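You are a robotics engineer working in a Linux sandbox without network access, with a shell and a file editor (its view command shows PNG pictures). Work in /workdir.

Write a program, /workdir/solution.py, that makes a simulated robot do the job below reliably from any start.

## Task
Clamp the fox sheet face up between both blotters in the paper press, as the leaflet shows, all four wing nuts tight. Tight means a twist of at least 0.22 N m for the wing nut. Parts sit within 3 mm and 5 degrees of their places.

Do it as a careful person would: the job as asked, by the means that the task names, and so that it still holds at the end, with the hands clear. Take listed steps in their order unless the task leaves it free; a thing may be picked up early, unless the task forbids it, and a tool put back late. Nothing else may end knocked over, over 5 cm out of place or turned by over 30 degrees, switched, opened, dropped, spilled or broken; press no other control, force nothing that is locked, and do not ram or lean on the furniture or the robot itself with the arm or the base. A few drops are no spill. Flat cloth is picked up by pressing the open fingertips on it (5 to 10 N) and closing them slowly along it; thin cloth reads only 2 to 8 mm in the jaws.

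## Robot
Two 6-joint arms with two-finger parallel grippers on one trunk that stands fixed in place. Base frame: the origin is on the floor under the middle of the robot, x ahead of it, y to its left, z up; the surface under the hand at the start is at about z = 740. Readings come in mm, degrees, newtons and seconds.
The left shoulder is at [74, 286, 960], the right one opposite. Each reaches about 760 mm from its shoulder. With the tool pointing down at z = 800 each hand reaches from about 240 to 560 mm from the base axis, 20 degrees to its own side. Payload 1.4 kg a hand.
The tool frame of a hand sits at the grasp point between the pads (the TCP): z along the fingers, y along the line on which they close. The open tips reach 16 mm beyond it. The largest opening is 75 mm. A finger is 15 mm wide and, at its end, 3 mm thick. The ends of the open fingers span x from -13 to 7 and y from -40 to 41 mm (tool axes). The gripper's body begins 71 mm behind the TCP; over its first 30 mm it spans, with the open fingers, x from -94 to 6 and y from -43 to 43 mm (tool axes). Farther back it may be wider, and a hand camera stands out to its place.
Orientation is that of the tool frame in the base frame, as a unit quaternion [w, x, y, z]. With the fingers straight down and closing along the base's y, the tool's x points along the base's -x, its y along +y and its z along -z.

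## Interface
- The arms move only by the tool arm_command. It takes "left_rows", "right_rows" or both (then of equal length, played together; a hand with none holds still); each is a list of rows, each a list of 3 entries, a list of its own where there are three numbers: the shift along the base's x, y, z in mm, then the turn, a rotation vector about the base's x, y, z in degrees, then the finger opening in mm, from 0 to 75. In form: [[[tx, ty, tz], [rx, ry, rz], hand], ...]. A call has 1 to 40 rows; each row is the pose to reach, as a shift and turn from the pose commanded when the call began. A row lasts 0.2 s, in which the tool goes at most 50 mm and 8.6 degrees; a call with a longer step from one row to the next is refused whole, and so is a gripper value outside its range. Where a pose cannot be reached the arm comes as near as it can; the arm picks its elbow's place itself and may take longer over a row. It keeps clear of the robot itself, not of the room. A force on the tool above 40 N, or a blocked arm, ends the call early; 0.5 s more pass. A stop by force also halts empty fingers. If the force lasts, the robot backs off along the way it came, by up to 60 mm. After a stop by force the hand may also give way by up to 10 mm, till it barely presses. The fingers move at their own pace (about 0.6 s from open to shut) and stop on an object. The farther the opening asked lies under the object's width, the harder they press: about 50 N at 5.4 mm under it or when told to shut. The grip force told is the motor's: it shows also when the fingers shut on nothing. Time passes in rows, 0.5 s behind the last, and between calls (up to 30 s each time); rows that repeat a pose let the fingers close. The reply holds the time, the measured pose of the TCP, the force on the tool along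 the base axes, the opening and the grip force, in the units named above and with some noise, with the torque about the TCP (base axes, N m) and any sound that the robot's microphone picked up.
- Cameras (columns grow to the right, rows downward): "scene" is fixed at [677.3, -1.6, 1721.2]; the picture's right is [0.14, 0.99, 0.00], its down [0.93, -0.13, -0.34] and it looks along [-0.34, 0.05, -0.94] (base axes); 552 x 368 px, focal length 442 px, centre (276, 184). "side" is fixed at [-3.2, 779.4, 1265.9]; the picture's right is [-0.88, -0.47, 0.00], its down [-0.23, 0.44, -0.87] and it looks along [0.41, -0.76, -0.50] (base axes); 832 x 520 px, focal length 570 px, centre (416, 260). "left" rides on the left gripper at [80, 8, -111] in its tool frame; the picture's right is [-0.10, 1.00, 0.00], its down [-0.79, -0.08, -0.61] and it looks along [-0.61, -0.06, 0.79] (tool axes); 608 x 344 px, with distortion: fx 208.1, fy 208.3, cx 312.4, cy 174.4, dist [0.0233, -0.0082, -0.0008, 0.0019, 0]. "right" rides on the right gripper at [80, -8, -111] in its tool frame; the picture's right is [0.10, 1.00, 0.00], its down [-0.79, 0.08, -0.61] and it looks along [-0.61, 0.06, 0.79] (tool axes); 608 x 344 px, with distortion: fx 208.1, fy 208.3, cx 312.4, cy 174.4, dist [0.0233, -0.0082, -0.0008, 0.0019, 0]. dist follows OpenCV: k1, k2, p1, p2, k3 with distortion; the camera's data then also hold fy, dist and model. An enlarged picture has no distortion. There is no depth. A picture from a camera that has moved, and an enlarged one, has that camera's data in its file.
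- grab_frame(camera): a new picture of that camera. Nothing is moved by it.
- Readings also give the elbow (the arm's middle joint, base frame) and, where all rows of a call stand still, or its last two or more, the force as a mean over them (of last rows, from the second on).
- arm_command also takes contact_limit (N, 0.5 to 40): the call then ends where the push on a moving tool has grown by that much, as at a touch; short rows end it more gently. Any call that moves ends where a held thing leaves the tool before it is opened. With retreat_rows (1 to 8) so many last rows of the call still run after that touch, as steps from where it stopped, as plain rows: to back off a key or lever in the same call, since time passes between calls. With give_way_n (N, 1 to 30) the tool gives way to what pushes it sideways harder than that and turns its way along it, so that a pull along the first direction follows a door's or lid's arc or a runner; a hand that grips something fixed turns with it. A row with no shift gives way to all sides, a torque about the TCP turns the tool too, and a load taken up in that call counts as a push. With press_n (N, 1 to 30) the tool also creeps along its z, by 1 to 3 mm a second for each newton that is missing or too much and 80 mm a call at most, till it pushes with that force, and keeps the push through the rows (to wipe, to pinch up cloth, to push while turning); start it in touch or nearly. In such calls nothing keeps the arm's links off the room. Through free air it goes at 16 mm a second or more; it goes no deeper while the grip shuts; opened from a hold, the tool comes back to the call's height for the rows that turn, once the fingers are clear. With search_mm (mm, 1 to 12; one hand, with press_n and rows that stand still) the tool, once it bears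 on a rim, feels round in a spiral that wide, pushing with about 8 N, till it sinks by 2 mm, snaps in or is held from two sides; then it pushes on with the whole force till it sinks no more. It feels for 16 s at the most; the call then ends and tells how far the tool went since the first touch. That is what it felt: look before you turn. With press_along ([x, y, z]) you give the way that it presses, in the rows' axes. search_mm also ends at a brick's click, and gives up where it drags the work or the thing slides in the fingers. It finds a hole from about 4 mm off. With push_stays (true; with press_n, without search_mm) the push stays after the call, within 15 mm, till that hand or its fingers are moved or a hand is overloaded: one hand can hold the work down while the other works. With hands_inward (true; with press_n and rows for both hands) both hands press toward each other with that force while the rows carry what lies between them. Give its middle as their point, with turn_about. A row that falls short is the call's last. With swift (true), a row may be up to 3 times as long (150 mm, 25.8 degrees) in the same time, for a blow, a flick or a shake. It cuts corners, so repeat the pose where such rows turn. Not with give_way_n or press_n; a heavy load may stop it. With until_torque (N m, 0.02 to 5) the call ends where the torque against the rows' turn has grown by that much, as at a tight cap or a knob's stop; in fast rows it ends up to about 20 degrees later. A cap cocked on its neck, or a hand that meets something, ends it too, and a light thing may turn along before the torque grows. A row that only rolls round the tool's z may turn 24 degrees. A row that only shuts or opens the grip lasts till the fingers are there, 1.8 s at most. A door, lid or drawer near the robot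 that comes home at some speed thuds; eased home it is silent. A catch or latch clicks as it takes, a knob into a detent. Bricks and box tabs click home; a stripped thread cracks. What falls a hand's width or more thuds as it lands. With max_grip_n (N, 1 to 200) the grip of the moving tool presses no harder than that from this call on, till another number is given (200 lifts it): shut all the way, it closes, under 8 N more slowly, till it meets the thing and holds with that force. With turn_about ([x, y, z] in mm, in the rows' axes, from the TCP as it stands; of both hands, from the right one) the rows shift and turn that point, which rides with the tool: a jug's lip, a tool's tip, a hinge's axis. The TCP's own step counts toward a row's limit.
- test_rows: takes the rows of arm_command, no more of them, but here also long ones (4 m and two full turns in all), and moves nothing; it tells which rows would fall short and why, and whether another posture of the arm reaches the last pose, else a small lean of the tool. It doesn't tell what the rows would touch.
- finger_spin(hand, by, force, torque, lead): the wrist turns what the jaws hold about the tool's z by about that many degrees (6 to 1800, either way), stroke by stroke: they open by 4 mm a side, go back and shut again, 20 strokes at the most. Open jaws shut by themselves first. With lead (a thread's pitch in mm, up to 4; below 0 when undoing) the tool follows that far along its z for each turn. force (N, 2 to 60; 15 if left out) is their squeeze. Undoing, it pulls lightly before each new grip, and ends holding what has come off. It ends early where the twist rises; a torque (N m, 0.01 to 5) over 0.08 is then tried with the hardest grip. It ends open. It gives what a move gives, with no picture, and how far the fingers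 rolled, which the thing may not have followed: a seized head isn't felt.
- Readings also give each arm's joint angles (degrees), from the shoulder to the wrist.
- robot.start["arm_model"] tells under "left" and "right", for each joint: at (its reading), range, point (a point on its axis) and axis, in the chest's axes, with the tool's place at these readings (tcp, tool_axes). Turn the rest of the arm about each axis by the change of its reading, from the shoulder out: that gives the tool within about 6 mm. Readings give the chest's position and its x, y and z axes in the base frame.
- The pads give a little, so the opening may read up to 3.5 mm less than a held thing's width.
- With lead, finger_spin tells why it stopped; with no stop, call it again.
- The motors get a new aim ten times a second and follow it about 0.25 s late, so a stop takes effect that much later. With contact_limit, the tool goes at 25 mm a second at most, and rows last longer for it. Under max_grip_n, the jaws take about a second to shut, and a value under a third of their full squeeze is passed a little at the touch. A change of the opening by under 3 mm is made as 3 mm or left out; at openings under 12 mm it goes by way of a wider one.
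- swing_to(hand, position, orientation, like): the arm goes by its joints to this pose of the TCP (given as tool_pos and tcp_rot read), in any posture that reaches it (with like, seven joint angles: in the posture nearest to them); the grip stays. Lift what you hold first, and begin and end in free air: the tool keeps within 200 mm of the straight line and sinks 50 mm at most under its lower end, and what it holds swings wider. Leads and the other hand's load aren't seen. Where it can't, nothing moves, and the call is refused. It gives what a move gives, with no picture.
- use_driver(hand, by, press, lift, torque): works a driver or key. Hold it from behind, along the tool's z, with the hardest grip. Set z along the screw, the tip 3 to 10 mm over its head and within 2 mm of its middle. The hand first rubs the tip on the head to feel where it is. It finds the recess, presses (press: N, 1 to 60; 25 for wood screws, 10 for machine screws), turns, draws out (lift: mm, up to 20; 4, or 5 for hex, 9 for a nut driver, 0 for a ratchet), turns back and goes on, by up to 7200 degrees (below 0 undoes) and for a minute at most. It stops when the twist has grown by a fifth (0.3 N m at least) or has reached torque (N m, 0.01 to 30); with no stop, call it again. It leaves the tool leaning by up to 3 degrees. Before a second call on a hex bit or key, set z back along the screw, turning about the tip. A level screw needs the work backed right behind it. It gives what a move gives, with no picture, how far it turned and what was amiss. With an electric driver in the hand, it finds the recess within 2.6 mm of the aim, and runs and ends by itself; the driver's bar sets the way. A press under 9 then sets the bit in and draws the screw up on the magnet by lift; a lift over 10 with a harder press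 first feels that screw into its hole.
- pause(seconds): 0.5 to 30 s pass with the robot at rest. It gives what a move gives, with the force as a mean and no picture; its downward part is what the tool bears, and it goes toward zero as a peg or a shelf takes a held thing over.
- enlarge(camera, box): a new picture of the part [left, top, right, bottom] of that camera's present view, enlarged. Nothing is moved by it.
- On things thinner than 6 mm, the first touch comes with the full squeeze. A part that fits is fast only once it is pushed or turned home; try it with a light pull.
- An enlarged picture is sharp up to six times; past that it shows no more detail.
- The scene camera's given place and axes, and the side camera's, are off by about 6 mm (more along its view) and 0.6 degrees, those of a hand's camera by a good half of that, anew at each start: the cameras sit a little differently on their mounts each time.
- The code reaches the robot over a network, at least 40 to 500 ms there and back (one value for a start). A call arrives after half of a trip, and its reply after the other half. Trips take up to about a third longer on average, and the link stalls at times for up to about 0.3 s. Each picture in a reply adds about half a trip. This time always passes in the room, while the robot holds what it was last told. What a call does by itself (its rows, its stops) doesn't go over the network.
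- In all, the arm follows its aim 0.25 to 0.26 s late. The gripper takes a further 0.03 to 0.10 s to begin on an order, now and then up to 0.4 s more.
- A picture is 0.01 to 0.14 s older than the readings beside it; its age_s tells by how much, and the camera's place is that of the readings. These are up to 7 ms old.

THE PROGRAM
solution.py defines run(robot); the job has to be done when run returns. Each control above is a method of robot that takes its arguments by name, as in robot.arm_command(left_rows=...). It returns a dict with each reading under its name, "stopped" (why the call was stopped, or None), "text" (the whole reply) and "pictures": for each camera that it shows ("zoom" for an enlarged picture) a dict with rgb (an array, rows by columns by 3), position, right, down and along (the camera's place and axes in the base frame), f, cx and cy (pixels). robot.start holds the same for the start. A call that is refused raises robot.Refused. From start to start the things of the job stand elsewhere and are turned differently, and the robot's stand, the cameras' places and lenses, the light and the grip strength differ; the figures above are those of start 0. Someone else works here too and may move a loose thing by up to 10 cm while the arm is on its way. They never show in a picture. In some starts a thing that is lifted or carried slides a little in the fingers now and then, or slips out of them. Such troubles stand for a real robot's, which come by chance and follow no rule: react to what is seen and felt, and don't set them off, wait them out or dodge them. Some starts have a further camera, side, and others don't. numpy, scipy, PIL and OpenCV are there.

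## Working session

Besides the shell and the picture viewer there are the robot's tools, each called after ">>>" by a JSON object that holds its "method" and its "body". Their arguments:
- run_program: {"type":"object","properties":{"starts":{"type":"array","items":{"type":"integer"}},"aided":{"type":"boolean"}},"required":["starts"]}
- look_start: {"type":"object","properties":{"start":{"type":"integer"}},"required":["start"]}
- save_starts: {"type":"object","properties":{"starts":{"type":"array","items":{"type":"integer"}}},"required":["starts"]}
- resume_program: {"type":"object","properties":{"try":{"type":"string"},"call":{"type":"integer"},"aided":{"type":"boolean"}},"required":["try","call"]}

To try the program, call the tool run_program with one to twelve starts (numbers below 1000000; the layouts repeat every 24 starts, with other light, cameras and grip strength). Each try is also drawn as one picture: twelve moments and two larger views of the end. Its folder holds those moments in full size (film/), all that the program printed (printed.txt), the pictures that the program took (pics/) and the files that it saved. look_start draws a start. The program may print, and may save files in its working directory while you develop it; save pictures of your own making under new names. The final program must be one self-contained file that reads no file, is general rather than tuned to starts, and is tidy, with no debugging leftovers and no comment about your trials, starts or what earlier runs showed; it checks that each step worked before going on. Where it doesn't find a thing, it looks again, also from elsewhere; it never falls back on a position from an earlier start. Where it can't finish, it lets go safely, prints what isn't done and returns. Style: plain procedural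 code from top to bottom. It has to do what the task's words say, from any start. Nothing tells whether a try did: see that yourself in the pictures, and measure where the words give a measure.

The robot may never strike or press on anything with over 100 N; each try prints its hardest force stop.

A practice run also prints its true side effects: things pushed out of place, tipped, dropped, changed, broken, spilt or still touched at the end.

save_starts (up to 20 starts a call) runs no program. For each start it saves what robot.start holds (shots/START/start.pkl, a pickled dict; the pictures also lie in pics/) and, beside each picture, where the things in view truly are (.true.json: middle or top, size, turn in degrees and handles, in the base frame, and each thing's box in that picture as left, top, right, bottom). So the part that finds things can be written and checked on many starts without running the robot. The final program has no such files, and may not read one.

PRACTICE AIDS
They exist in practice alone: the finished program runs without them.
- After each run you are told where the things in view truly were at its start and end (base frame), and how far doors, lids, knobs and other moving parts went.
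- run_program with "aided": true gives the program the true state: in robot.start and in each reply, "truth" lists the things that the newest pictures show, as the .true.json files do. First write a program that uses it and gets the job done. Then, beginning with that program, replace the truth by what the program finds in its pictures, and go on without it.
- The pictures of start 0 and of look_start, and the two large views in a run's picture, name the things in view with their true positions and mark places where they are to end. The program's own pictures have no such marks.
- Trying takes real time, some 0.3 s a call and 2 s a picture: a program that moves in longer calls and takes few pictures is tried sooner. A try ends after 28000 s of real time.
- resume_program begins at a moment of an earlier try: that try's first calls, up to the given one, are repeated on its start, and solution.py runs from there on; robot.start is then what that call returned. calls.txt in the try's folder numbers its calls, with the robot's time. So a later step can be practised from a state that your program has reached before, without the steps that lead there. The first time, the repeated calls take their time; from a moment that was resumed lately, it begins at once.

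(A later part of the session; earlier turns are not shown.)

```bash
cd /workdir && ls && wc -l src/*.py && ls runs 2>/dev/null | tail -5
```

```text
ana1.py
ana2.py
ana3.py
ana4.py
build.py
cal1.pkl
cal1.py
cal2.py
col.py
e1.py
e2.py
ed.py
exp1.py
exp10.py
exp11.py
exp12.py
exp2.py
exp3.py
exp4.py
exp5.py
exp6.py
exp7.py
exp8.py
exp9.py
fing.py
fing2.py
lg.sh
lg2.sh
lib.py
ll.sh
map1.py
meas.py
meas2.py
meas3.py
mm.py
mont.py
off.py
old
pics
pk.sh
runs
shots
solution.py
src
start0
t1.py
t10.py
t11.py
t12.py
t13.py
t14.py
t15.py
t16.py
t17.py
t18.py
t19.py
t2.py
t20.py
t21.py
t22.py
t23.py
t24.py
t25.py
t26.py
t27.py
t28.py
t29.py
t3.py
t4.py
t5.py
t6.py
t7.py
t8.py
t9.py
t_cand.py
tab.py
   124 src/a_geom.py
   404 src/b_arm.py
   170 src/c_vis.py
   207 src/d_shapes.py
   107 src/dev.py
   343 src/e_survey.py
    74 src/f_cal.py
    97 src/g_grip.py
   327 src/h_sheets.py
   164 src/i_plate.py
   221 src/j_small.py
   180 src/k_nuts.py
   231 src/l_moving.py
   266 src/m_steps.py
  2915 total
046_start59
046_start61
046_start63
046_start64
046_start65
```

```bash
cd /workdir && cat src/a_geom.py src/b_arm.py
```

```text
"""Loads the paper press: blotter, fox sheet, blotter, plate, washers, wing nuts.

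Lengths are in mm and angles in degrees. A pose is a 4 x 4 matrix. The fixed camera finds
the parts; each arm is calibrated against the outline on the press base, and its hand
camera guides every grasp and every insertion.
"""
import itertools
import re
from types import SimpleNamespace

import cv2
import numpy as np
from scipy.optimize import least_squares
from scipy.spatial.transform import Rotation

X, Y, Z = np.eye(3)
FLIP = np.diag([-1.0, 1.0, -1.0])

# Heights; the board's top is taken as the datum and the arms are calibrated to it.
TABLE_Z, BOARD_Z, BASE_Z = 740.0, 748.0, 770.5

# Half sizes and other dimensions of the parts.
BOARD, TRUNK = (160.0, 395.0), (177.0, 300.0, 850.0)
PRESS = (118.0, 95.0)
OUTLINE = (85.7, 64.9)
STUDS = np.array([[98.0, 75, 0], [-98, 75, 0], [-98, -75, 0], [98, -75, 0]])
STUD_HEIGHT = 34.5
PLATE_THICK = 12.0
HANDLE, HANDLE_TOP = (50.0, 11.0), 38.0

job = SimpleNamespace()


class Trouble(Exception):
    """A step did not work."""


# ---------------------------------------------------------------- geometry

def rot(axis, degrees):
    return cv2.Rodrigues(np.radians(degrees) * np.asarray(axis, float))[0]


def turn_of(R):
    return Rotation.from_matrix(R).as_rotvec(degrees=True)


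def unit(v):
    v = np.asarray(v, float)
    return v / (np.linalg.norm(v, axis=-1, keepdims=True) + 1e-12)


def pose(R, p):
    T = np.eye(4)
    T[:3, :3], T[:3, 3] = R, p
    return T


def flat(x, y, z, yaw=0.0):
    return pose(rot(Z, yaw), [x, y, z])


def inv(T):
    return pose(T[:3, :3].T, -T[:3, :3].T @ T[:3, 3])


def apply(T, P):
    return np.asarray(P, float) @ T[:3, :3].T + T[:3, 3]


def shifted(T, d):
    return pose(T[:3, :3], T[:3, 3] + d)


def twisted(T, d):
    """T shifted by d[:3] and turned about its own origin by the rotation vector d[3:]."""
    return pose(rot(d[3:], 1) @ T[:3, :3], T[:3, 3] + d[:3])


def turned(T, point, axis, degrees):
    R = rot(axis, degrees)
    return pose(R @ T[:3, :3], point + R @ (T[:3, 3] - point))


def between(A, B):
    """The twist that takes pose A to pose B."""
    return np.r_[B[:3, 3] - A[:3, 3], turn_of(B[:3, :3] @ A[:3, :3].T)]


def heading(v):
    return np.degrees(np.arctan2(v[1], v[0]))


def wrap(degrees, period=360):
    return (degrees + period / 2) % period - period / 2


def tilt_of(T):
    return np.degrees(np.arccos(np.clip(T[2, 2], -1, 1)))


def levelled(T, z):
    return flat(T[0, 3], T[1, 3], z, heading(T[:3, 0]))


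def pointing_down(yaw=0.0, lean=0.0):
    """Fingers down, the camera behind them as seen along yaw, the tips leaning ahead."""
    return rot(Z, yaw) @ rot(Y, -lean) @ FLIP


def ramp(x, low, high):
    return np.clip((x - low) / (high - low), 0, 1)


def box_distance(T, half, P):
    d = np.abs(apply(inv(T), P)) - half
    return np.linalg.norm(np.maximum(d, 0), axis=-1) + np.minimum(d.max(-1), 0)


def box_points(half, step):
    axes = [np.linspace(-h, h, int(2 * h / step) + 2) if h > 1.5 else [0.0] for h in half]
    return np.array(list(itertools.product(*axes)))


# ---------------------------------------------------------------- arm model

JOINT_RANGE = np.array([[-148, 148], [-88, 118], [-88, 85], [-178, -2], [-88, 88], [-118, 118.0]])
UPPER_ARM, FOREARM, WRIST, HAND = 264.0, np.array([245.0, 0, 60]), 74.0, np.array([44.0, 0, 166.3])
FRICTION_BAND = np.array([0.19, 0.7, 0.45, 0.35, 0.34, 0.34])
GEAR_PLAY = 0.15
SOFTNESS = np.array([0.8, 0.8, 0.8, 5.7, 5.7, 5.7])
# Spread of the arm's errors: joint zeros, sag, place of the arm, mount of its camera.
ERROR_SPREAD = np.array([1, 1, 2, 3, 3, 2, 0.01, 0.1, 0.3, 0.5, 0.4, 0.01,
                         15, 15, 15, 4, 4, 4, 0.4, 0.4, 0.4])


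def chain(arm, q):
    """Points on the joint axes, the axes and the tool pose for joint angles q."""
    R1 = rot(Z, q[0])
    R2, R3, R4 = (R1 @ rot(Y, pitch) for pitch in np.cumsum(q[1:4]))
    R5 = R4 @ rot(X, q[4])
    R6 = R5 @ rot(Z, q[5]) @ FLIP
    steps = [arm.root, R1 @ [20, 0, 0], R2[:, 2] * UPPER_ARM, R3 @ FOREARM, -R4[:, 2] * WRIST, 0 * Z]
    points = np.cumsum(steps, axis=0)
    axes = np.array([Z, R1[:, 1], R1[:, 1], R1[:, 1], R4[:, 0], R5[:, 2]])
    return points, axes, pose(R6, points[5] + R6 @ HAND)


def forward(arm, q):
    return chain(arm, q)[2]


def levers(arm, q, point=0 * Z):
    """For each joint, how far a degree moves the point that lies at this offset from the TCP."""
    points, axes, T = chain(arm, q)
    return np.radians(np.cross(axes, T[:3, 3] + point - points))


def inverse(arm, T):
    """Joint angles for a tool pose, and how many mm the arm is short of full stretch."""
    wrist = T[:3, 3] - T[:3, :3] @ HAND - arm.root
    pan = heading(wrist)
    M = rot(Z, -pan) @ T[:3, :3] @ FLIP
    pitch, side, roll = np.degrees([np.arctan2(M[0, 2], M[2, 2]), np.arcsin(np.clip(-M[1, 2], -1, 1)),
                                    np.arctan2(M[1, 0], M[1, 1])])
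    v = rot(Z, -pan) @ wrist - [20, 0, 0] + rot(Y, pitch)[:, 2] * WRIST
    span, fore = np.hypot(v[0], v[2]), np.linalg.norm(FOREARM)
    bend = np.arccos(np.clip((span ** 2 - UPPER_ARM ** 2 - fore ** 2) / (2 * UPPER_ARM * fore), -1, 1))
    lift = np.degrees(np.arctan2(v[0], v[2]) - np.arctan2(fore * np.sin(bend), UPPER_ARM + fore * np.cos(bend)))
    elbow = np.degrees(bend - np.arctan2(FOREARM[0], FOREARM[2]))
    return np.array([pan, lift, elbow, pitch - lift - elbow, side, roll]), UPPER_ARM + fore - span


def gravity_torques(arm, q):
    points, axes, T = chain(arm, q)
    masses = [(1, 1.4, points[1:3].mean(0)), (2, 1.0, points[2:4].mean(0)), (4, 0.9, points[4]),
              (5, 0.7, points[4] + 85 * T[:3, 2])]
    torques = np.zeros(6)
    for joint, kg, centre in masses:
        torques[:joint + 1] += (np.cross(centre - points, -0.00981 * kg * Z) * axes).sum(1)[:joint + 1]
    return torques - [0, 7, 4, 0, 0, 0]


def load_torques(arm, q):
    """The joint torques from the burden, the force that is expected on the tool."""
    return np.degrees(levers(arm, q)) @ arm.burden / 1000 if arm.burden.any() else np.zeros(6)


def joint_errors(arm, q):
    return arm.errors[:6] + arm.errors[6:12] * (gravity_torques(arm, q) + load_torques(arm, q))


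def true_pose(arm, q, play=0.0):
    return shifted(forward(arm, q + joint_errors(arm, q) + play * np.eye(6)[0]), arm.errors[12:15])


def joints_for(arm, T):
    """Joint readings that truly put the tool at T, and the room left to the arm's limits."""
    q, spare = inverse(arm, shifted(T, -arm.errors[12:15]))
    q = q - joint_errors(arm, q - arm.errors[:6])
    room = np.minimum(q - JOINT_RANGE[:, 0], JOINT_RANGE[:, 1] - q).min() - 1.5
    return q, min(room, spare - 3, (q[2] + 64) / 2)


def tool_pose(arm):
    return true_pose(arm, arm.q, arm.play)


def camera_mount(arm):
    return twisted(arm.mount, arm.errors[15:])


def read_pose(reading, name):
    w, x, y, z = reading[name + "_tcp_rot"]
    return pose(Rotation.from_quat([x, y, z, w]).as_matrix(), reading[name + "_tool_pos"])


def read_joints(arm, reading):
    """The joint angles, from their own readings and the finer one of the tool's position."""
    signs = [-arm.side, 1, 1, 1, arm.side, arm.side]
    q = (np.delete(reading[arm.name + "_joint angles"], 2) - [0, 0, 90, 90, 90, 0]) * signs
    L = levers(arm, q)
    return q + L @ np.linalg.solve(L.T @ L + 4 * np.eye(3), reading[arm.name + "_tool_pos"] - forward(arm, q)[:3, 3])


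def make_arm(name):
    start = job.robot.start
    first_axis = start["arm_model"][name]["point"][0]
    T = read_pose(start, name)
    arm = SimpleNamespace(name=name, side=1 if name == "left" else -1, command=T, errors=np.zeros(21),
                          root=np.add(start["chest position"], [first_axis[0], first_axis[1], 0]),
                          mount=inv(T) @ camera_pose(start["pictures"][name]), play=0.0,
                          opening=75.0, held=None, hold=None, load=None, burden=0 * Z, sag=np.zeros(6),
                          adrift=False, calibrated=False)
    arm.q = read_joints(arm, start)
    return arm


def note(reply):
    """Takes over the readings of a reply."""
    for arm in job.arms:
        if arm.name + "_tool_pos" in reply:
            q = read_joints(arm, reply)
            arm.play = np.clip(arm.play - (q[0] - arm.q[0]), -GEAR_PLAY, GEAR_PLAY)
            arm.q, arm.angles = q, list(reply[arm.name + "_joint angles"])
            arm.gap = reply[arm.name + "_finger_gap"]
            arm.force = np.array(reply.get(arm.name + "_mean force", reply[arm.name + "_wrist_force"]))
            arm.torque = np.array(reply[arm.name + "_wrist_torque"])
    return reply


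# ---------------------------------------------------------------- clearance

def hand_balls(opening):
    """Balls (x, y, z, radius) that fill the hand, in tool axes."""
    finger = [(4, 1.5, 14, 2), (-3, 1.5, 14, 2), (3, 2.5, 5, 3), (-11, 2.5, 4, 3), (2, 3.5, -6, 4),
              (-19, 3.5, -6, 4), (0, 6, -20, 6), (-16, 6, -20, 6), (-32, 5, -20, 6), (-4, 10, -38, 10),
              (-26, 10, -38, 10), (-48, 9, -40, 9), (-6, 16, -57, 12), (-34, 16, -57, 12),
              (-62, 16, -57, 12), (-86, 16, -57, 11)]
    balls = [(x, s * (y + opening / 2), z, r) for x, y, z, r in finger for s in (1, -1)]
    balls += [(x, y, -78, 12) for x in (-5, -32, -60, -86) for y in (-32, 0, 32)]
    balls += [(-44, 0, z, 31) for z in (-105, -135)] + [(-44, 0, -170, 40), (-84, 0, -100, 16)]
    balls += [(x, 0, -124, 10) for x in (10, 35, 60)] + [(87, 0, -121, 20)]
    return np.array(balls, float)


def tool_balls(T, opening, load=None):
    balls = hand_balls(opening)
    if load is not None:
        balls = np.vstack([balls, load])
    return np.c_[apply(T, balls[:, :3]), balls[:, 3]]


def arm_balls(arm, q, opening, load=None):
    points, axes, T = chain(arm, q + arm.errors[:6])
    links = [points[2] + f * (points[3] - points[2]) for f in (0, 0.25, 0.5, 0.75, 1)]
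    links += [points[4] + 45 * axes[4], points[1:3].mean(0)]
    balls = np.vstack([np.c_[links, np.full(len(links), 42.0)], tool_balls(T, opening, load)])
    return balls + np.r_[arm.errors[12:15], 0]


def clearances(balls, skip=()):
    """For each thing of the room, the least distance to it from the balls."""
    return np.array([(box_distance(T, half, balls[..., :3]) - balls[..., 3]).min(-1)
                     for name, (T, half) in obstacles().items() if not name.startswith(tuple(skip))])


def clearance(balls, skip=()):
    return clearances(balls, skip).min()


def arms_apart(arm, balls):
    other = job.arms[arm is job.arms[0]]
    theirs = arm_balls(other, other.q, other.opening, other.load)[::2]
    ours = balls.reshape(-1, 4)[::3]
    return (np.linalg.norm(ours[:, None, :3] - theirs[:, :3], axis=2) - ours[:, 3:] - theirs[:, 3]).min()


def posture_ok(arm, T, opening, margin, skip=(), load=None):
    q, room = joints_for(arm, T)
    return room > 0 and clearance(arm_balls(arm, q, opening, load), skip) > margin


def leg_clear(arm, qa, qb, margin):
    """Whether the joints can go straight from qa to qb; less room is asked to things close to the ends."""
    for degrees in (12, 1.5):
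        steps = int(np.abs((qb - qa) * [1.5, 1.5, 1.2, 1, 1, 0.6]).max() / degrees) + 2
        balls = np.array([arm_balls(arm, q, arm.opening, arm.load) for q in np.linspace(qa, qb, steps)])
        room = clearances(balls)
        if (room.min(1) < np.minimum(margin, room[:, [0, -1]].min(1) - 1)).any() or arms_apart(arm, balls) < 25:
            return False
    return True


def plan(arm, goal, margin=22):
    """Joint waypoints from the present posture to the goal that keep clear of the room."""
    def raised(q, height, back):
        T = true_pose(arm, q)
        inward = unit((arm.root - T[:3, 3]) * [1, 1, 0])
        high = joints_for(arm, shifted(T, height * Z + back * inward))[0]
        return np.clip(high, JOINT_RANGE[:, 0] + [4, 4, 26, 4, 4, 4], JOINT_RANGE[:, 1] - 4)

    lifts = [(0, 0), (35, 0), (80, 10), (140, 30), (210, 60)]
    pairs = sorted(itertools.product(lifts, lifts), key=lambda p: p[0][0] + p[1][0])
    routes = [[raised(arm.q, *a)] * (a[0] > 0) + [raised(goal, *b)] * (b[0] > 0) for a, b in pairs]
    for a, b in pairs:
        first, last = raised(arm.q, *a), raised(goal, *b)
        for folded in ([5, -5, -85], [-10, 0, -75]):
            middle = (first + last) / 2
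            middle[1:4] = folded
            routes.append([first, middle, last])
    known = {}
    ends = clearances(np.array([arm_balls(arm, q, arm.opening, arm.load) for q in (arm.q, goal)]))
    for route in routes:
        points = [arm.q] + route + [goal]
        room = clearances(np.array([arm_balls(arm, q, arm.opening, arm.load) for q in points]))
        if (room.min(1) < np.minimum(margin, ends.min(1) - 1)).any():
            continue
        for qa, qb in zip(points, points[1:]):
            key = (qa.tobytes(), qb.tobytes())
            if key not in known:
                known[key] = leg_clear(arm, qa, qb, margin)
            if not known[key]:
                break
        else:
            return points[1:]
    if margin > 8:
        return plan(arm, goal, margin / 2)
    raise Trouble("no clear way for the %s arm" % arm.name)


# ---------------------------------------------------------------- motion

def send(arm, commands, opening=None, **options):
    """Plays commanded tool poses as rows and returns the last reply."""
    if opening is not None:
        arm.opening = float(np.clip(opening, 0, 75))
    for first in range(0, len(commands), 40):
        part = commands[first:first + 40]
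        steps = [between(arm.command, T) for T in part]
        rows = [[d[:3].tolist(), d[3:].tolist(), arm.opening] for d in steps]
        reply = note(job.robot.arm_command(**{arm.name + "_rows": rows}, **options))
        record(arm, [arm.command] + part, options)  # DEV
        arm.command = part[-1]
        if reply["stopped"]:
            arm.command, arm.adrift = forward(arm, arm.q), True
            break
        short = re.search(r"out of reach.*?row (\d+)", reply["text"])
        if short:
            arm.command, arm.adrift = part[min(int(short[1]), len(part)) - 1], True
            break
    return reply


def joint_rows(arm, waypoints, speed, start=None):
    """Commanded poses along joint waypoints at up to speed mm a row, eased at both ends."""
    points = [inverse(arm, arm.command)[0] if start is None else start] + list(waypoints)
    fine = [points[0]]
    for qa, qb in zip(points, points[1:]):
        count = int(np.abs(qb - qa).max() / 2) + 1
        fine += [qa + (qb - qa) * (i + 1) / count for i in range(count)]
    poses = [forward(arm, q) for q in fine]
    steps = np.array([between(A, B) for A, B in zip(poses, poses[1:])])
    cost = np.maximum(np.linalg.norm(steps[:, :3], axis=1) / speed,
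                      np.linalg.norm(steps[:, 3:], axis=1) / min(8.0, speed / 3))
    along = np.r_[0, np.cumsum(cost + 1e-9)]
    count = int(along[-1]) + 1
    pace = np.r_[0.5, np.ones(count - 1), 0.5] if count > 2 else np.ones(count)
    marks = np.cumsum(pace) / pace.sum() * along[-1]
    return [forward(arm, np.array([np.interp(m, along, joint) for joint in np.transpose(fine)])) for m in marks]


def against_friction(arm, goal, start):
    """The joint command that ends at the goal readings although the joints drag."""
    command = goal + arm.sag + FRICTION_BAND * np.clip((goal - start) / 0.12, -1, 1) - SOFTNESS * load_torques(arm, goal)
    return np.clip(command, JOINT_RANGE[:, 0] + 0.3, JOINT_RANGE[:, 1] - 0.3)


def goal_joints(arm, T):
    q, room = joints_for(arm, T)
    if room < -30:
        raise Trouble("out of the %s arm's reach" % arm.name)
    q[0] -= np.clip(arm.play - 3 * (q[0] - arm.play - arm.q[0]), -GEAR_PLAY, GEAR_PLAY)
    return q


def checked(reply):
    if reply["stopped"]:
        raise Trouble("the arm was stopped: " + reply["stopped"])
    return reply


def regain(arm):
    """Sets the commanded pose anew, in free air: it drifts over many calls, and is lost where one ends early."""
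    T = forward(arm, against_friction(arm, arm.q, arm.q))
    x, y, z, w = Rotation.from_matrix(T[:3, :3]).as_quat()
    try:
        note(job.robot.swing_to(hand=arm.name, position=T[:3, 3].tolist(), orientation=[w, x, y, z], like=arm.angles))
    except job.robot.Refused as refusal:  # DEV
        return log("REGAIN refused", refusal)  # DEV
    except job.robot.Refused:
        return
    log("regain", arm.name, arm.adrift, between(T, forward(arm, arm.q)))  # DEV
    arm.command, arm.adrift = T, False


def travel_joints(arm, goal, speed=46):
    """Goes to a posture in free air by a clear way, slowing down at its corners."""
    regain(arm)
    route, rows = plan(arm, goal), []
    route = [against_friction(arm, end, start) for start, end in zip([arm.q] + route, route)]
    for start, end in zip([None] + route, route):
        rows += joint_rows(arm, [end], speed, start)
    return checked(send(arm, rows))


def travel(arm, T, opening=None, speed=46):
    """Takes the tool to a pose in free air, with the other arm folded away."""
    if opening is not None and abs(opening - arm.opening) > 2:
        arm.opening = opening
    park(job.arms[arm is job.arms[0]])
    return travel_joints(arm, goal_joints(arm, T), speed)


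def glide_route(arm, poses):
    """Joint commands that take the tool along straight lines through the poses."""
    route, here, q = [], tool_pose(arm), arm.q
    for T in poses:
        d = between(here, T)
        count = int(max(np.linalg.norm(d[:3]) / 8, np.linalg.norm(d[3:]) / 4)) + 1
        for i in range(count):
            goal = goal_joints(arm, twisted(here, d * (i + 1) / count))
            route.append(against_friction(arm, goal, q))
            q = goal
        here = T
    return route


def glide(arm, *poses, opening=None, speed=20, **options):
    return send(arm, joint_rows(arm, glide_route(arm, poses), speed), opening, **options)


def wrist_step(arm, shift):
    """The change of the wrist's joints that shifts the tool so in the level."""
    L = levers(arm, arm.q + arm.errors[:6], 10 * tool_pose(arm)[:3, 2])[3:5, :2]
    return np.r_[0, 0, 0, np.linalg.solve(L @ L.T + 0.3 * np.eye(2), L @ shift), 0]


def settle(arm, T, within=0.8, tries=6):
    """Corrects the command until the readings put the tool at T; the wrist takes up the last bit."""
    for _ in range(tries):
        if arm.adrift:
            regain(arm)
        off = between(tool_pose(arm), T)
        aside, close = np.hypot(*off[:2]), abs(off[2]) < 1 + within and np.linalg.norm(off[3:]) < 1.4
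        if close and aside < within:
            return
        goal = goal_joints(arm, T)
        if close and aside < 3:
            goal = arm.q + wrist_step(arm, off[:2])
        moving = np.abs(goal - arm.q) > 0.05
        command = np.where(moving, against_friction(arm, goal, arm.q), inverse(arm, arm.command)[0])
        checked(send(arm, joint_rows(arm, [command], 20)))
        limit = 0.4 + np.linalg.norm(arm.burden) / 3
        arm.sag = np.clip(arm.sag + 0.3 * (goal - arm.q) * moving, -limit, limit)
    log("settle gave up", between(tool_pose(arm), T))  # DEV


def trim(arm, miss):
    """Takes up with the wrist alone the level miss that the function tells; the other joints rest in their friction."""
    leads, each = np.outer([0, 0.3, -0.3], np.ones(6)), np.arange(6)
    for _ in range(8):
        log("trim", miss())  # DEV
        step = -wrist_step(arm, miss())
        way = (np.sign(step) * (np.abs(step) > [1, 1, 1, 0.11, 0.14, 1])).astype(int)
        if not way.any():
            return
        goal = arm.q + step * np.abs(way)
        checked(send(arm, [forward(arm, goal + leads[way, each] - SOFTNESS * load_torques(arm, goal))] * 2))
        leads[way, each] += 0.7 * (goal - arm.q) * np.abs(way)


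def dip(arm, depth):
    """Lowers the tool by the shoulder alone, which keeps it on a known arc however the joints stick."""
    turn = FRICTION_BAND[1] - depth / levers(arm, arm.q + arm.errors[:6])[1, 2]
    rest = arm.q - SOFTNESS * load_torques(arm, arm.q)
    return checked(send(arm, [forward(arm, rest + np.eye(6)[1] * a) for a in np.linspace(0, turn, int(depth / 2.5) + 3)]))


def dip_way(arm):
    """How the tool moves for each mm that it dips."""
    way = levers(arm, arm.q + arm.errors[:6])[1]
    return -way / way[2]


def fingers(arm, opening, force=200):
    """Opens or shuts the fingers and returns the gap."""
    send(arm, [arm.command], opening, max_grip_n=force)
    return arm.gap


def park(arm):
    """Folds the arm away to its own side, out of the fixed camera's view of the board."""
    goal = np.array([85 * arm.side, -5, 5, -20, 0, 0.0])
    if np.abs(goal - arm.q).max() > 5:
        travel_joints(arm, goal)
```

```bash
cd /workdir && cat src/c_vis.py src/d_shapes.py
```

```text
# ---------------------------------------------------------------- pictures

def camera_pose(picture):
    axes = np.c_[picture["right"], picture["down"], picture["along"]]
    return pose(Rotation.from_matrix(axes).as_matrix(), picture["position"])


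def make_view(picture, T):
    return SimpleNamespace(image=picture["rgb"].astype("f4"), T=T, f=picture["f"],
                           centre=np.array([picture["cx"], picture["cy"]]), screens=[])


def project(view, P):
    Q = (np.asarray(P, float) - view.T[:3, 3]) @ view.T[:3, :3]
    return Q[..., :2] / np.maximum(Q[..., 2:], 1) * view.f + view.centre


def back_project(view, pixels, z):
    """Where the rays through the pixels meet the level z."""
    xy = (np.asarray(pixels, float) - view.centre) / view.f
    rays = np.concatenate([xy, np.ones_like(xy[..., :1])], -1) @ view.T[:3, :3].T
    return view.T[:3, 3] + rays * (z - view.T[2, 3]) / rays[..., 2:]


def sample(image, pixels):
    grid = (pixels.reshape(len(pixels), -1, 2) - 0.5).astype("f4")
    values = cv2.remap(image, grid, None, cv2.INTER_LINEAR, borderMode=cv2.BORDER_REPLICATE)
    return values.reshape(pixels.shape[:-1] + image.shape[2:])


def enlarged(camera, T, points, pad):
    """An enlarged picture, from a camera at pose T, that holds the points and pad mm round them."""
    whole = make_view(job.robot.start["pictures"][camera], T)
    size = np.array(whole.image.shape[1::-1], float)
    points = np.reshape(points, (-1, 3))
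    pixels = project(whole, points)
    border = pad * whole.f / max(60, apply(inv(T), points)[:, 2].mean())
    low, high = np.clip(pixels.min(0) - border, 0, size), np.clip(pixels.max(0) + border, 0, size)
    half = size / 2 * np.clip(((high - low) / size).max(), 1 / 6, 0.97)
    middle = np.clip((low + high) / 2, half, size - half)
    box = [int(round(v)) for v in np.r_[middle - half, middle + half]]
    return make_view(job.robot.enlarge(camera=camera, box=box)["pictures"]["zoom"], T)


def finger_bodies(arm):
    rim = np.array([[7, 0, 17], [-6, 0, 17], [7, 4, 17], [-6, 4, 17], [7, 17, -30], [7, 0, -30],
                    [-48, 0, -30], [-48, 8, -30]]) + arm.gap / 2 * Y
    return [apply(tool_pose(arm), rim * [1, side, 1]) for side in (1, -1)]


def arm_bodies(arm, q):
    """Convex bodies round the gripper, its camera and the forearm."""
    T, joints = true_pose(arm, q), chain(arm, q + arm.errors[:6])[0] + arm.errors[12:15]
    return [apply(T, block((52, 45), -200, -30) - 45 * X), apply(T, block((55, 20), -142, -100) + 55 * X),
            (joints[2:5, None] + 36 * np.vstack([np.eye(3), -np.eye(3)])).reshape(-1, 3)]


def scene_view(points, pad):
    view = enlarged("scene", job.scene_pose, points, pad)
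    for arm in job.arms:
        view.screens += finger_bodies(arm) + arm_bodies(arm, arm.q)
    return view


def hand_view(arm, points, pad):
    view = enlarged(arm.name, tool_pose(arm) @ camera_mount(arm), points, pad)
    view.screens = finger_bodies(arm)
    return view


def in_sight(view, P, border=3):
    pixels = project(view, P)
    return ((pixels > border) & (pixels < np.array(view.image.shape[1::-1]) - border)).all(-1)


# ---------------------------------------------------------------- colours

def tints(colour):
    """Logarithms of red over green, blue over green, and green."""
    logs = np.log(colour + 4)
    return logs[..., 0] - logs[..., 1], logs[..., 2] - logs[..., 1], logs[..., 1]


def woody(colour):
    red, blue, _ = tints(colour)
    return ramp(red - blue, 0.10, 0.22) * ramp(red, 0.0, 0.06)


def brassy(colour):
    red, blue, _ = tints(colour)
    return ramp(-blue, 0.12, 0.35) * ramp(-blue - 1.5 * red, -0.05, 0.12)


def bluish(colour):
    red, blue, _ = tints(colour)
    return ramp(blue - red, 0.2, 0.32) * ramp(blue, 0.04, 0.1)


def steely(colour):
    return ramp(colour[..., 2] / (colour[..., 0] + 10), 0.6, 0.85) * ramp(colour[..., 2], 40, 90)


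def greenness(colour):
    red, blue, _ = tints(colour)
    return -red - blue / 2


def darkness(colour):
    return (5.5 - tints(colour)[2]) * (1 - woody(colour) / 4)


def contrast(a, b):
    return np.abs(a - b).sum(-1) / (a + b + 20).sum(-1)


# An edge rule rates the colours just inside, on and just outside a supposed edge.

def dark_line(inside, on, outside):
    sides = np.minimum(inside[..., 1], outside[..., 1])
    return np.clip((sides - on[..., 1]) / (sides + 10), 0, 1) * np.maximum(woody(inside), woody(outside))


def any_edge(inside, on, outside):
    return contrast(inside, outside)


def dark_inside(inside, on, outside):
    return np.maximum((outside - inside).sum(-1), 0) / (inside + outside + 20).sum(-1)


def grey_inside(inside, on, outside):
    less_green = (greenness(outside) - greenness(inside) - 0.04) * ramp(outside[..., 1], 15, 40) * (1 - woody(inside))
    return np.maximum(dark_inside(inside, on, outside), less_green / 2)


def green_inside(inside, on, outside):
    return contrast(inside, outside) * ramp(greenness(inside) - greenness(outside), 0, 0.08) * (1 - woody(outside))


def bluer(a, b):
    (red, blue, _), (other_red, other_blue, _) = tints(a), tints(b)
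    return ramp(blue - red - other_blue + other_red, 0.05, 0.18) * ramp(blue - red, 0, 0.12)


def blue_inside(inside, on, outside):
    return contrast(inside, outside) * np.maximum(bluish(inside), bluer(inside, outside))


def blue_outside(inside, on, outside):
    return contrast(inside, outside) * bluer(outside, inside)


def shaded_outside(inside, on, outside):
    (red, blue, green), (other_red, other_blue, other_green) = tints(inside), tints(outside)
    step = green - np.minimum(other_green, tints(on)[2])
    return step * (1 - ramp(np.abs(blue - red - other_blue + other_red), 0.08, 0.16))


def wood_inside(inside, on, outside):
    return contrast(inside, outside) * woody(inside)


def wood_outside(inside, on, outside):
    return contrast(inside, outside) * woody(outside)


def brass_inside(inside, on, outside):
    return contrast(inside, outside) * np.maximum(brassy(inside) - 0.7 * brassy(outside), 0)


# ---------------------------------------------------------------- shapes

def corners(half, z=0.0):
    a, b = half[:2]
    return np.array([[a, b, z], [-a, b, z], [-a, -b, z], [a, -b, z]], float)


def along_sides(points, count, closed=True):
    """Points on the sides of a polygon and the directions of these sides."""
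    starts, ends = (points, np.roll(points, -1, 0)) if closed else (points[:-1], points[1:])
    share = ((np.arange(count) + 0.5) / count)[:, None]
    P = starts[:, None] + (ends - starts)[:, None] * share
    return P.reshape(-1, 3), np.repeat(unit(ends - starts), count, 0)


def circle(centre, radius, count):
    angles = np.arange(count) * 2 * np.pi / count
    outward = np.c_[np.cos(angles), np.sin(angles), 0 * angles]
    return centre + radius * outward, np.cross(Z, outward)


def cylinder(radius, low, high):
    return np.vstack([circle(z * Z, radius, 32)[0] for z in (low, high)])


def block(half, low, high):
    return np.vstack([corners(half, low), corners(half, high)])


def picture_plane(eye, P, middle):
    """P as seen from the eye, in mm across the line of sight to the middle; anticlockwise stays so."""
    back = unit(eye - middle)
    across = unit(np.cross([0.6, 0.8, 0] if abs(back[2]) > 0.7 else Z, back))
    Q = (P - eye) @ np.c_[across, np.cross(back, across), back]
    return Q[:, :2] * np.linalg.norm(eye - middle) / np.maximum(-Q[:, 2:], 1)


def rim_of(points):
    return cv2.convexHull(points.astype("f4"), returnPoints=False)[:, 0]


def uncovered(eye, P, parts, margin):
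    """Which of the points lie outside the outlines of the convex parts."""
    free, spots = np.ones(len(P), bool), picture_plane(eye, P, P.mean(0))
    for part in parts:
        rim = picture_plane(eye, part, P.mean(0))
        rim = rim[rim_of(rim)]
        side = unit(np.roll(rim, -1, 0) - rim)
        free &= ((spots[:, None] - rim) * np.c_[side[:, 1], -side[:, 0]]).sum(2).max(1) > margin
    return free


def silhouette(eye, parts, step):
    """Points and directions on the outline of a body made of convex parts."""
    points, directions = [], []
    for i, part in enumerate(parts):
        rim = part[rim_of(picture_plane(eye, part, part.mean(0)))]
        sides = np.roll(rim, -1, 0) - rim
        ends = np.cumsum(np.linalg.norm(sides, axis=1))
        marks = np.arange(step / 2, ends[-1], step)
        side = np.searchsorted(ends, marks)
        D = unit(sides[side])
        P = rim[side] + sides[side] - D * (ends[side] - marks)[:, None]
        free = uncovered(eye, P, parts[:i] + parts[i + 1:], step / 3)
        points.append(P[free])
        directions.append(D[free])
    return np.vstack(points), np.vstack(directions)


def make_kind(body, likeness, rule, step, marks=()):
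    """A kind of part: convex pieces, the look of its outline, and edges marked on its top."""
    points = np.vstack(body)
    return SimpleNamespace(body=body, likeness=likeness, rule=rule, step=step, marks=marks,
                           middle=(points.max(0) + points.min(0)) / 2, half=np.ptp(points, axis=0) / 2)


WING = np.array([[x, y, z] for y in (-1.8, 1.8) for x, z in
                 ((5.9, 2.3), (13.2, 4.4), (19.8, 12.6), (17.3, 20.2), (11.6, 20.2), (6.1, 10.1))])
NUT = make_kind([cylinder(7.9, 0, 10.3), WING, WING * [-1, 1, 1]], brassy, brass_inside, 1.2,
                [circle(10.3 * Z, 4.35, 20) + (dark_inside,)])
WASHER = make_kind([cylinder(11, -4, 4)], darkness, grey_inside, 1.5, [circle(4 * Z, 4.4, 20) + (any_edge,)])
PLATE = make_kind([block(PRESS, 0, PLATE_THICK), block(HANDLE, PLATE_THICK, HANDLE_TOP)], woody, any_edge, 8,
                  [circle(stud + PLATE_THICK * Z, 5, 12) + (dark_inside,) for stud in STUDS])
BASE = make_kind([block(PRESS, -17, 0)], woody, None, 8, [along_sides(corners(OUTLINE), 30) + (dark_line,)])
BLOTTER = make_kind([block((83, 62), -1, 1)], bluish, blue_inside, 5)
FOX = make_kind([block((74, 52.5), -0.3, 0.3)], None, any_edge, 5)


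def edges_of(kind, eye):
    """The edges (points, directions, rule) that a part shows to an eye given in its own axes."""
    edges = [silhouette(eye, kind.body, kind.step) + (kind.rule,)] if kind.rule else []
    for P, D, rule in kind.marks:
        if unit(eye - P[0])[2] > 0.3:
            free = uncovered(eye, P, kind.body[1:], kind.step / 3)
            edges.append((P[free], D[free], rule))
    return edges


# ---------------------------------------------------------------- fitting shapes to pictures

def outward(view, T, P, D):
    """The pixels of the points P, which run anticlockwise along D as seen, and their outward normals."""
    pixels = project(view, apply(T, P))
    tangent = unit(project(view, apply(T, P + 0.1 * D)) - pixels)
    return pixels, np.c_[-tangent[:, 1], tangent[:, 0]]


def find_edges(view, T, P, D, rule, span):
    """Seeks edges up to span pixels across the projected points: their places, normals and strengths."""
    pixels, normal = outward(view, T, P, D)
    steps = np.arange(-int(2 * span) - 5, int(2 * span) + 6) / 2
    spots = (pixels[:, None, None] + steps[:, None, None] * normal[:, None, None]
             + np.array([[-1.5], [0], [1.5]]) * (normal[:, ::-1] * [1, -1])[:, None, None])
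    profile = sample(view.image, spots).mean(2)
    score, steps = rule(profile[:, :-8], profile[:, 4:-4], profile[:, 8:]), steps[4:-4]
    peaks = score[:, 1:-1] * (score[:, 1:-1] >= np.maximum(score[:, :-2], score[:, 2:]))
    best, each = np.argmax(peaks * (1 - 0.6 * (steps[1:-1] / span) ** 2), 1), np.arange(len(P))
    a, b, c = (score[each, best + i] for i in range(3))
    offset = steps[best + 1] + 0.25 * np.clip((a - c) / (a - 2 * b + c - 1e-9), -1, 1)
    if rule is not dark_line:
        across = profile[each[:, None], best[:, None] + np.arange(11)]
        change = across[:, -1:] - across[:, :1]
        mix = ((across - across[:, :1]) * change).sum(2) / ((change ** 2).sum(2) + 1)
        offset = steps[best + 1] + (5.5 - np.clip(mix, 0, 1).sum(1)) / 2
    return pixels + offset[:, None] * normal, normal, ramp(peaks[each, best], 0.025, 0.1)


def fit(view, T, shape, spread, spans, prior=None):
    """Moves the pose T until the shape's edges lie on those in the view.

    The shape is a kind of part or a list of edges; spread tells how far the pose may leave
    the prior. Returns the pose and the share of the visible edge points that were found.
    """
    prior, stiffness = T if prior is None else prior, 1 / np.square(spread)
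    for span in spans:
        seen, total = [], 0
        for P, D, rule in shape if isinstance(shape, list) else edges_of(shape, apply(inv(T), view.T[:3, 3])):
            total += len(P)
            if len(P):
                shown = in_sight(view, apply(T, P)) & uncovered(view.T[:3, 3], apply(T, P), view.screens, 0.5)
                if shown.any():
                    seen.append((P[shown],) + find_edges(view, T, P[shown], D[shown], rule, span))
        if not seen:
            return T, 0.0
        P, spots, normal, strength = (np.concatenate(column) for column in zip(*seen))

        def misses(U):
            return ((project(view, apply(U, P)) - spots) * normal).sum(1)

        for step in range(6):
            miss = misses(T)
            J = np.array([misses(twisted(T, 0.01 * e)) - miss for e in np.eye(6)]).T / 0.01
            scale = max(0.8, 0.7 * span * 0.6 ** step)
            weight = strength / (1 + (miss / scale) ** 2) ** 2 / max(1, scale) ** 2
            T = twisted(T, -np.linalg.solve(J.T @ (J * weight[:, None]) + np.diag(stiffness),
                                            J.T @ (weight * miss) + between(prior, T) * stiffness))
    slack = max(1.5, 0.25 * pixels_per_mm(view, T))
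    job.last_fit = view, spots, strength, strength * (np.abs(misses(T)) < slack)  # DEV
    return T, float(np.sum(strength * (np.abs(misses(T)) < slack)) / max(len(P), 0.4 * total))


def pixels_per_mm(view, T):
    return view.f / max(50, apply(inv(view.T), T[:3, 3])[2])


def best_overlaps(view, kind, guesses, reach):
    """The guesses, each moved level by up to reach mm to where it covers the most likeness; best first."""
    scale = pixels_per_mm(view, guesses[0])
    step = max(1.0, reach * scale / 15)
    shifts = np.stack(np.meshgrid(*[np.arange(-15, 16) * step] * 2), -1).reshape(-1, 1, 2)
    likeness = cv2.GaussianBlur(kind.likeness(view.image).astype("f4"), (0, 0), 0.6 * step)
    depth, rated = max(1.3 * step, kind.step * scale * 0.7), []
    for T in guesses:
        pixels, normal = outward(view, T, *silhouette(apply(inv(T), view.T[:3, 3]), kind.body, 2 * kind.step))
        inner, outer = (sample(likeness, pixels + side * depth * normal + shifts) for side in (-1, 1))
        score = np.clip(inner - outer, -0.4, 0.4).mean(1)
        spot = project(view, T[:3, 3]) + shifts[score.argmax(), 0]
        rated.append((score.max(), pose(T[:3, :3], back_project(view, spot, T[2, 3]))))
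    return [T for score, T in sorted(rated, key=lambda r: -r[0])]


def best_fit(view, kind, guesses, reach, spread, enough=0.85):
    """The best of the fits that begin at the guesses and seek edges up to reach mm away."""
    first = max(4, min(22, reach * pixels_per_mm(view, guesses[0])))
    spans = [first, 0.6 * first + 1, 0.3 * first + 1.5, 3, 2]
    best = (guesses[0], -1.0)
    for T in guesses:
        best = max(best, fit(view, T, kind, spread, spans), key=lambda result: result[1])
        if best[1] > enough:
            break
    fit(view, best[0], kind, spread, [2])  # DEV
    return best


def locate(view, kind, guesses, reach, spread, tries=3):
    """The pose of a part that lies within reach mm of one of the guesses, and how well it fits."""
    return best_fit(view, kind, best_overlaps(view, kind, guesses, reach)[:tries], 1 + reach / 6, spread)


def nudged(T):
    return [T @ flat(x, y, 0) for x, y in ((0, 0), (4, 0), (-4, 0), (0, 4), (0, -4))]


def swivelled(T, angles):
    return [pose(rot(Z, a) @ T[:3, :3], T[:3, 3]) for a in angles]
```

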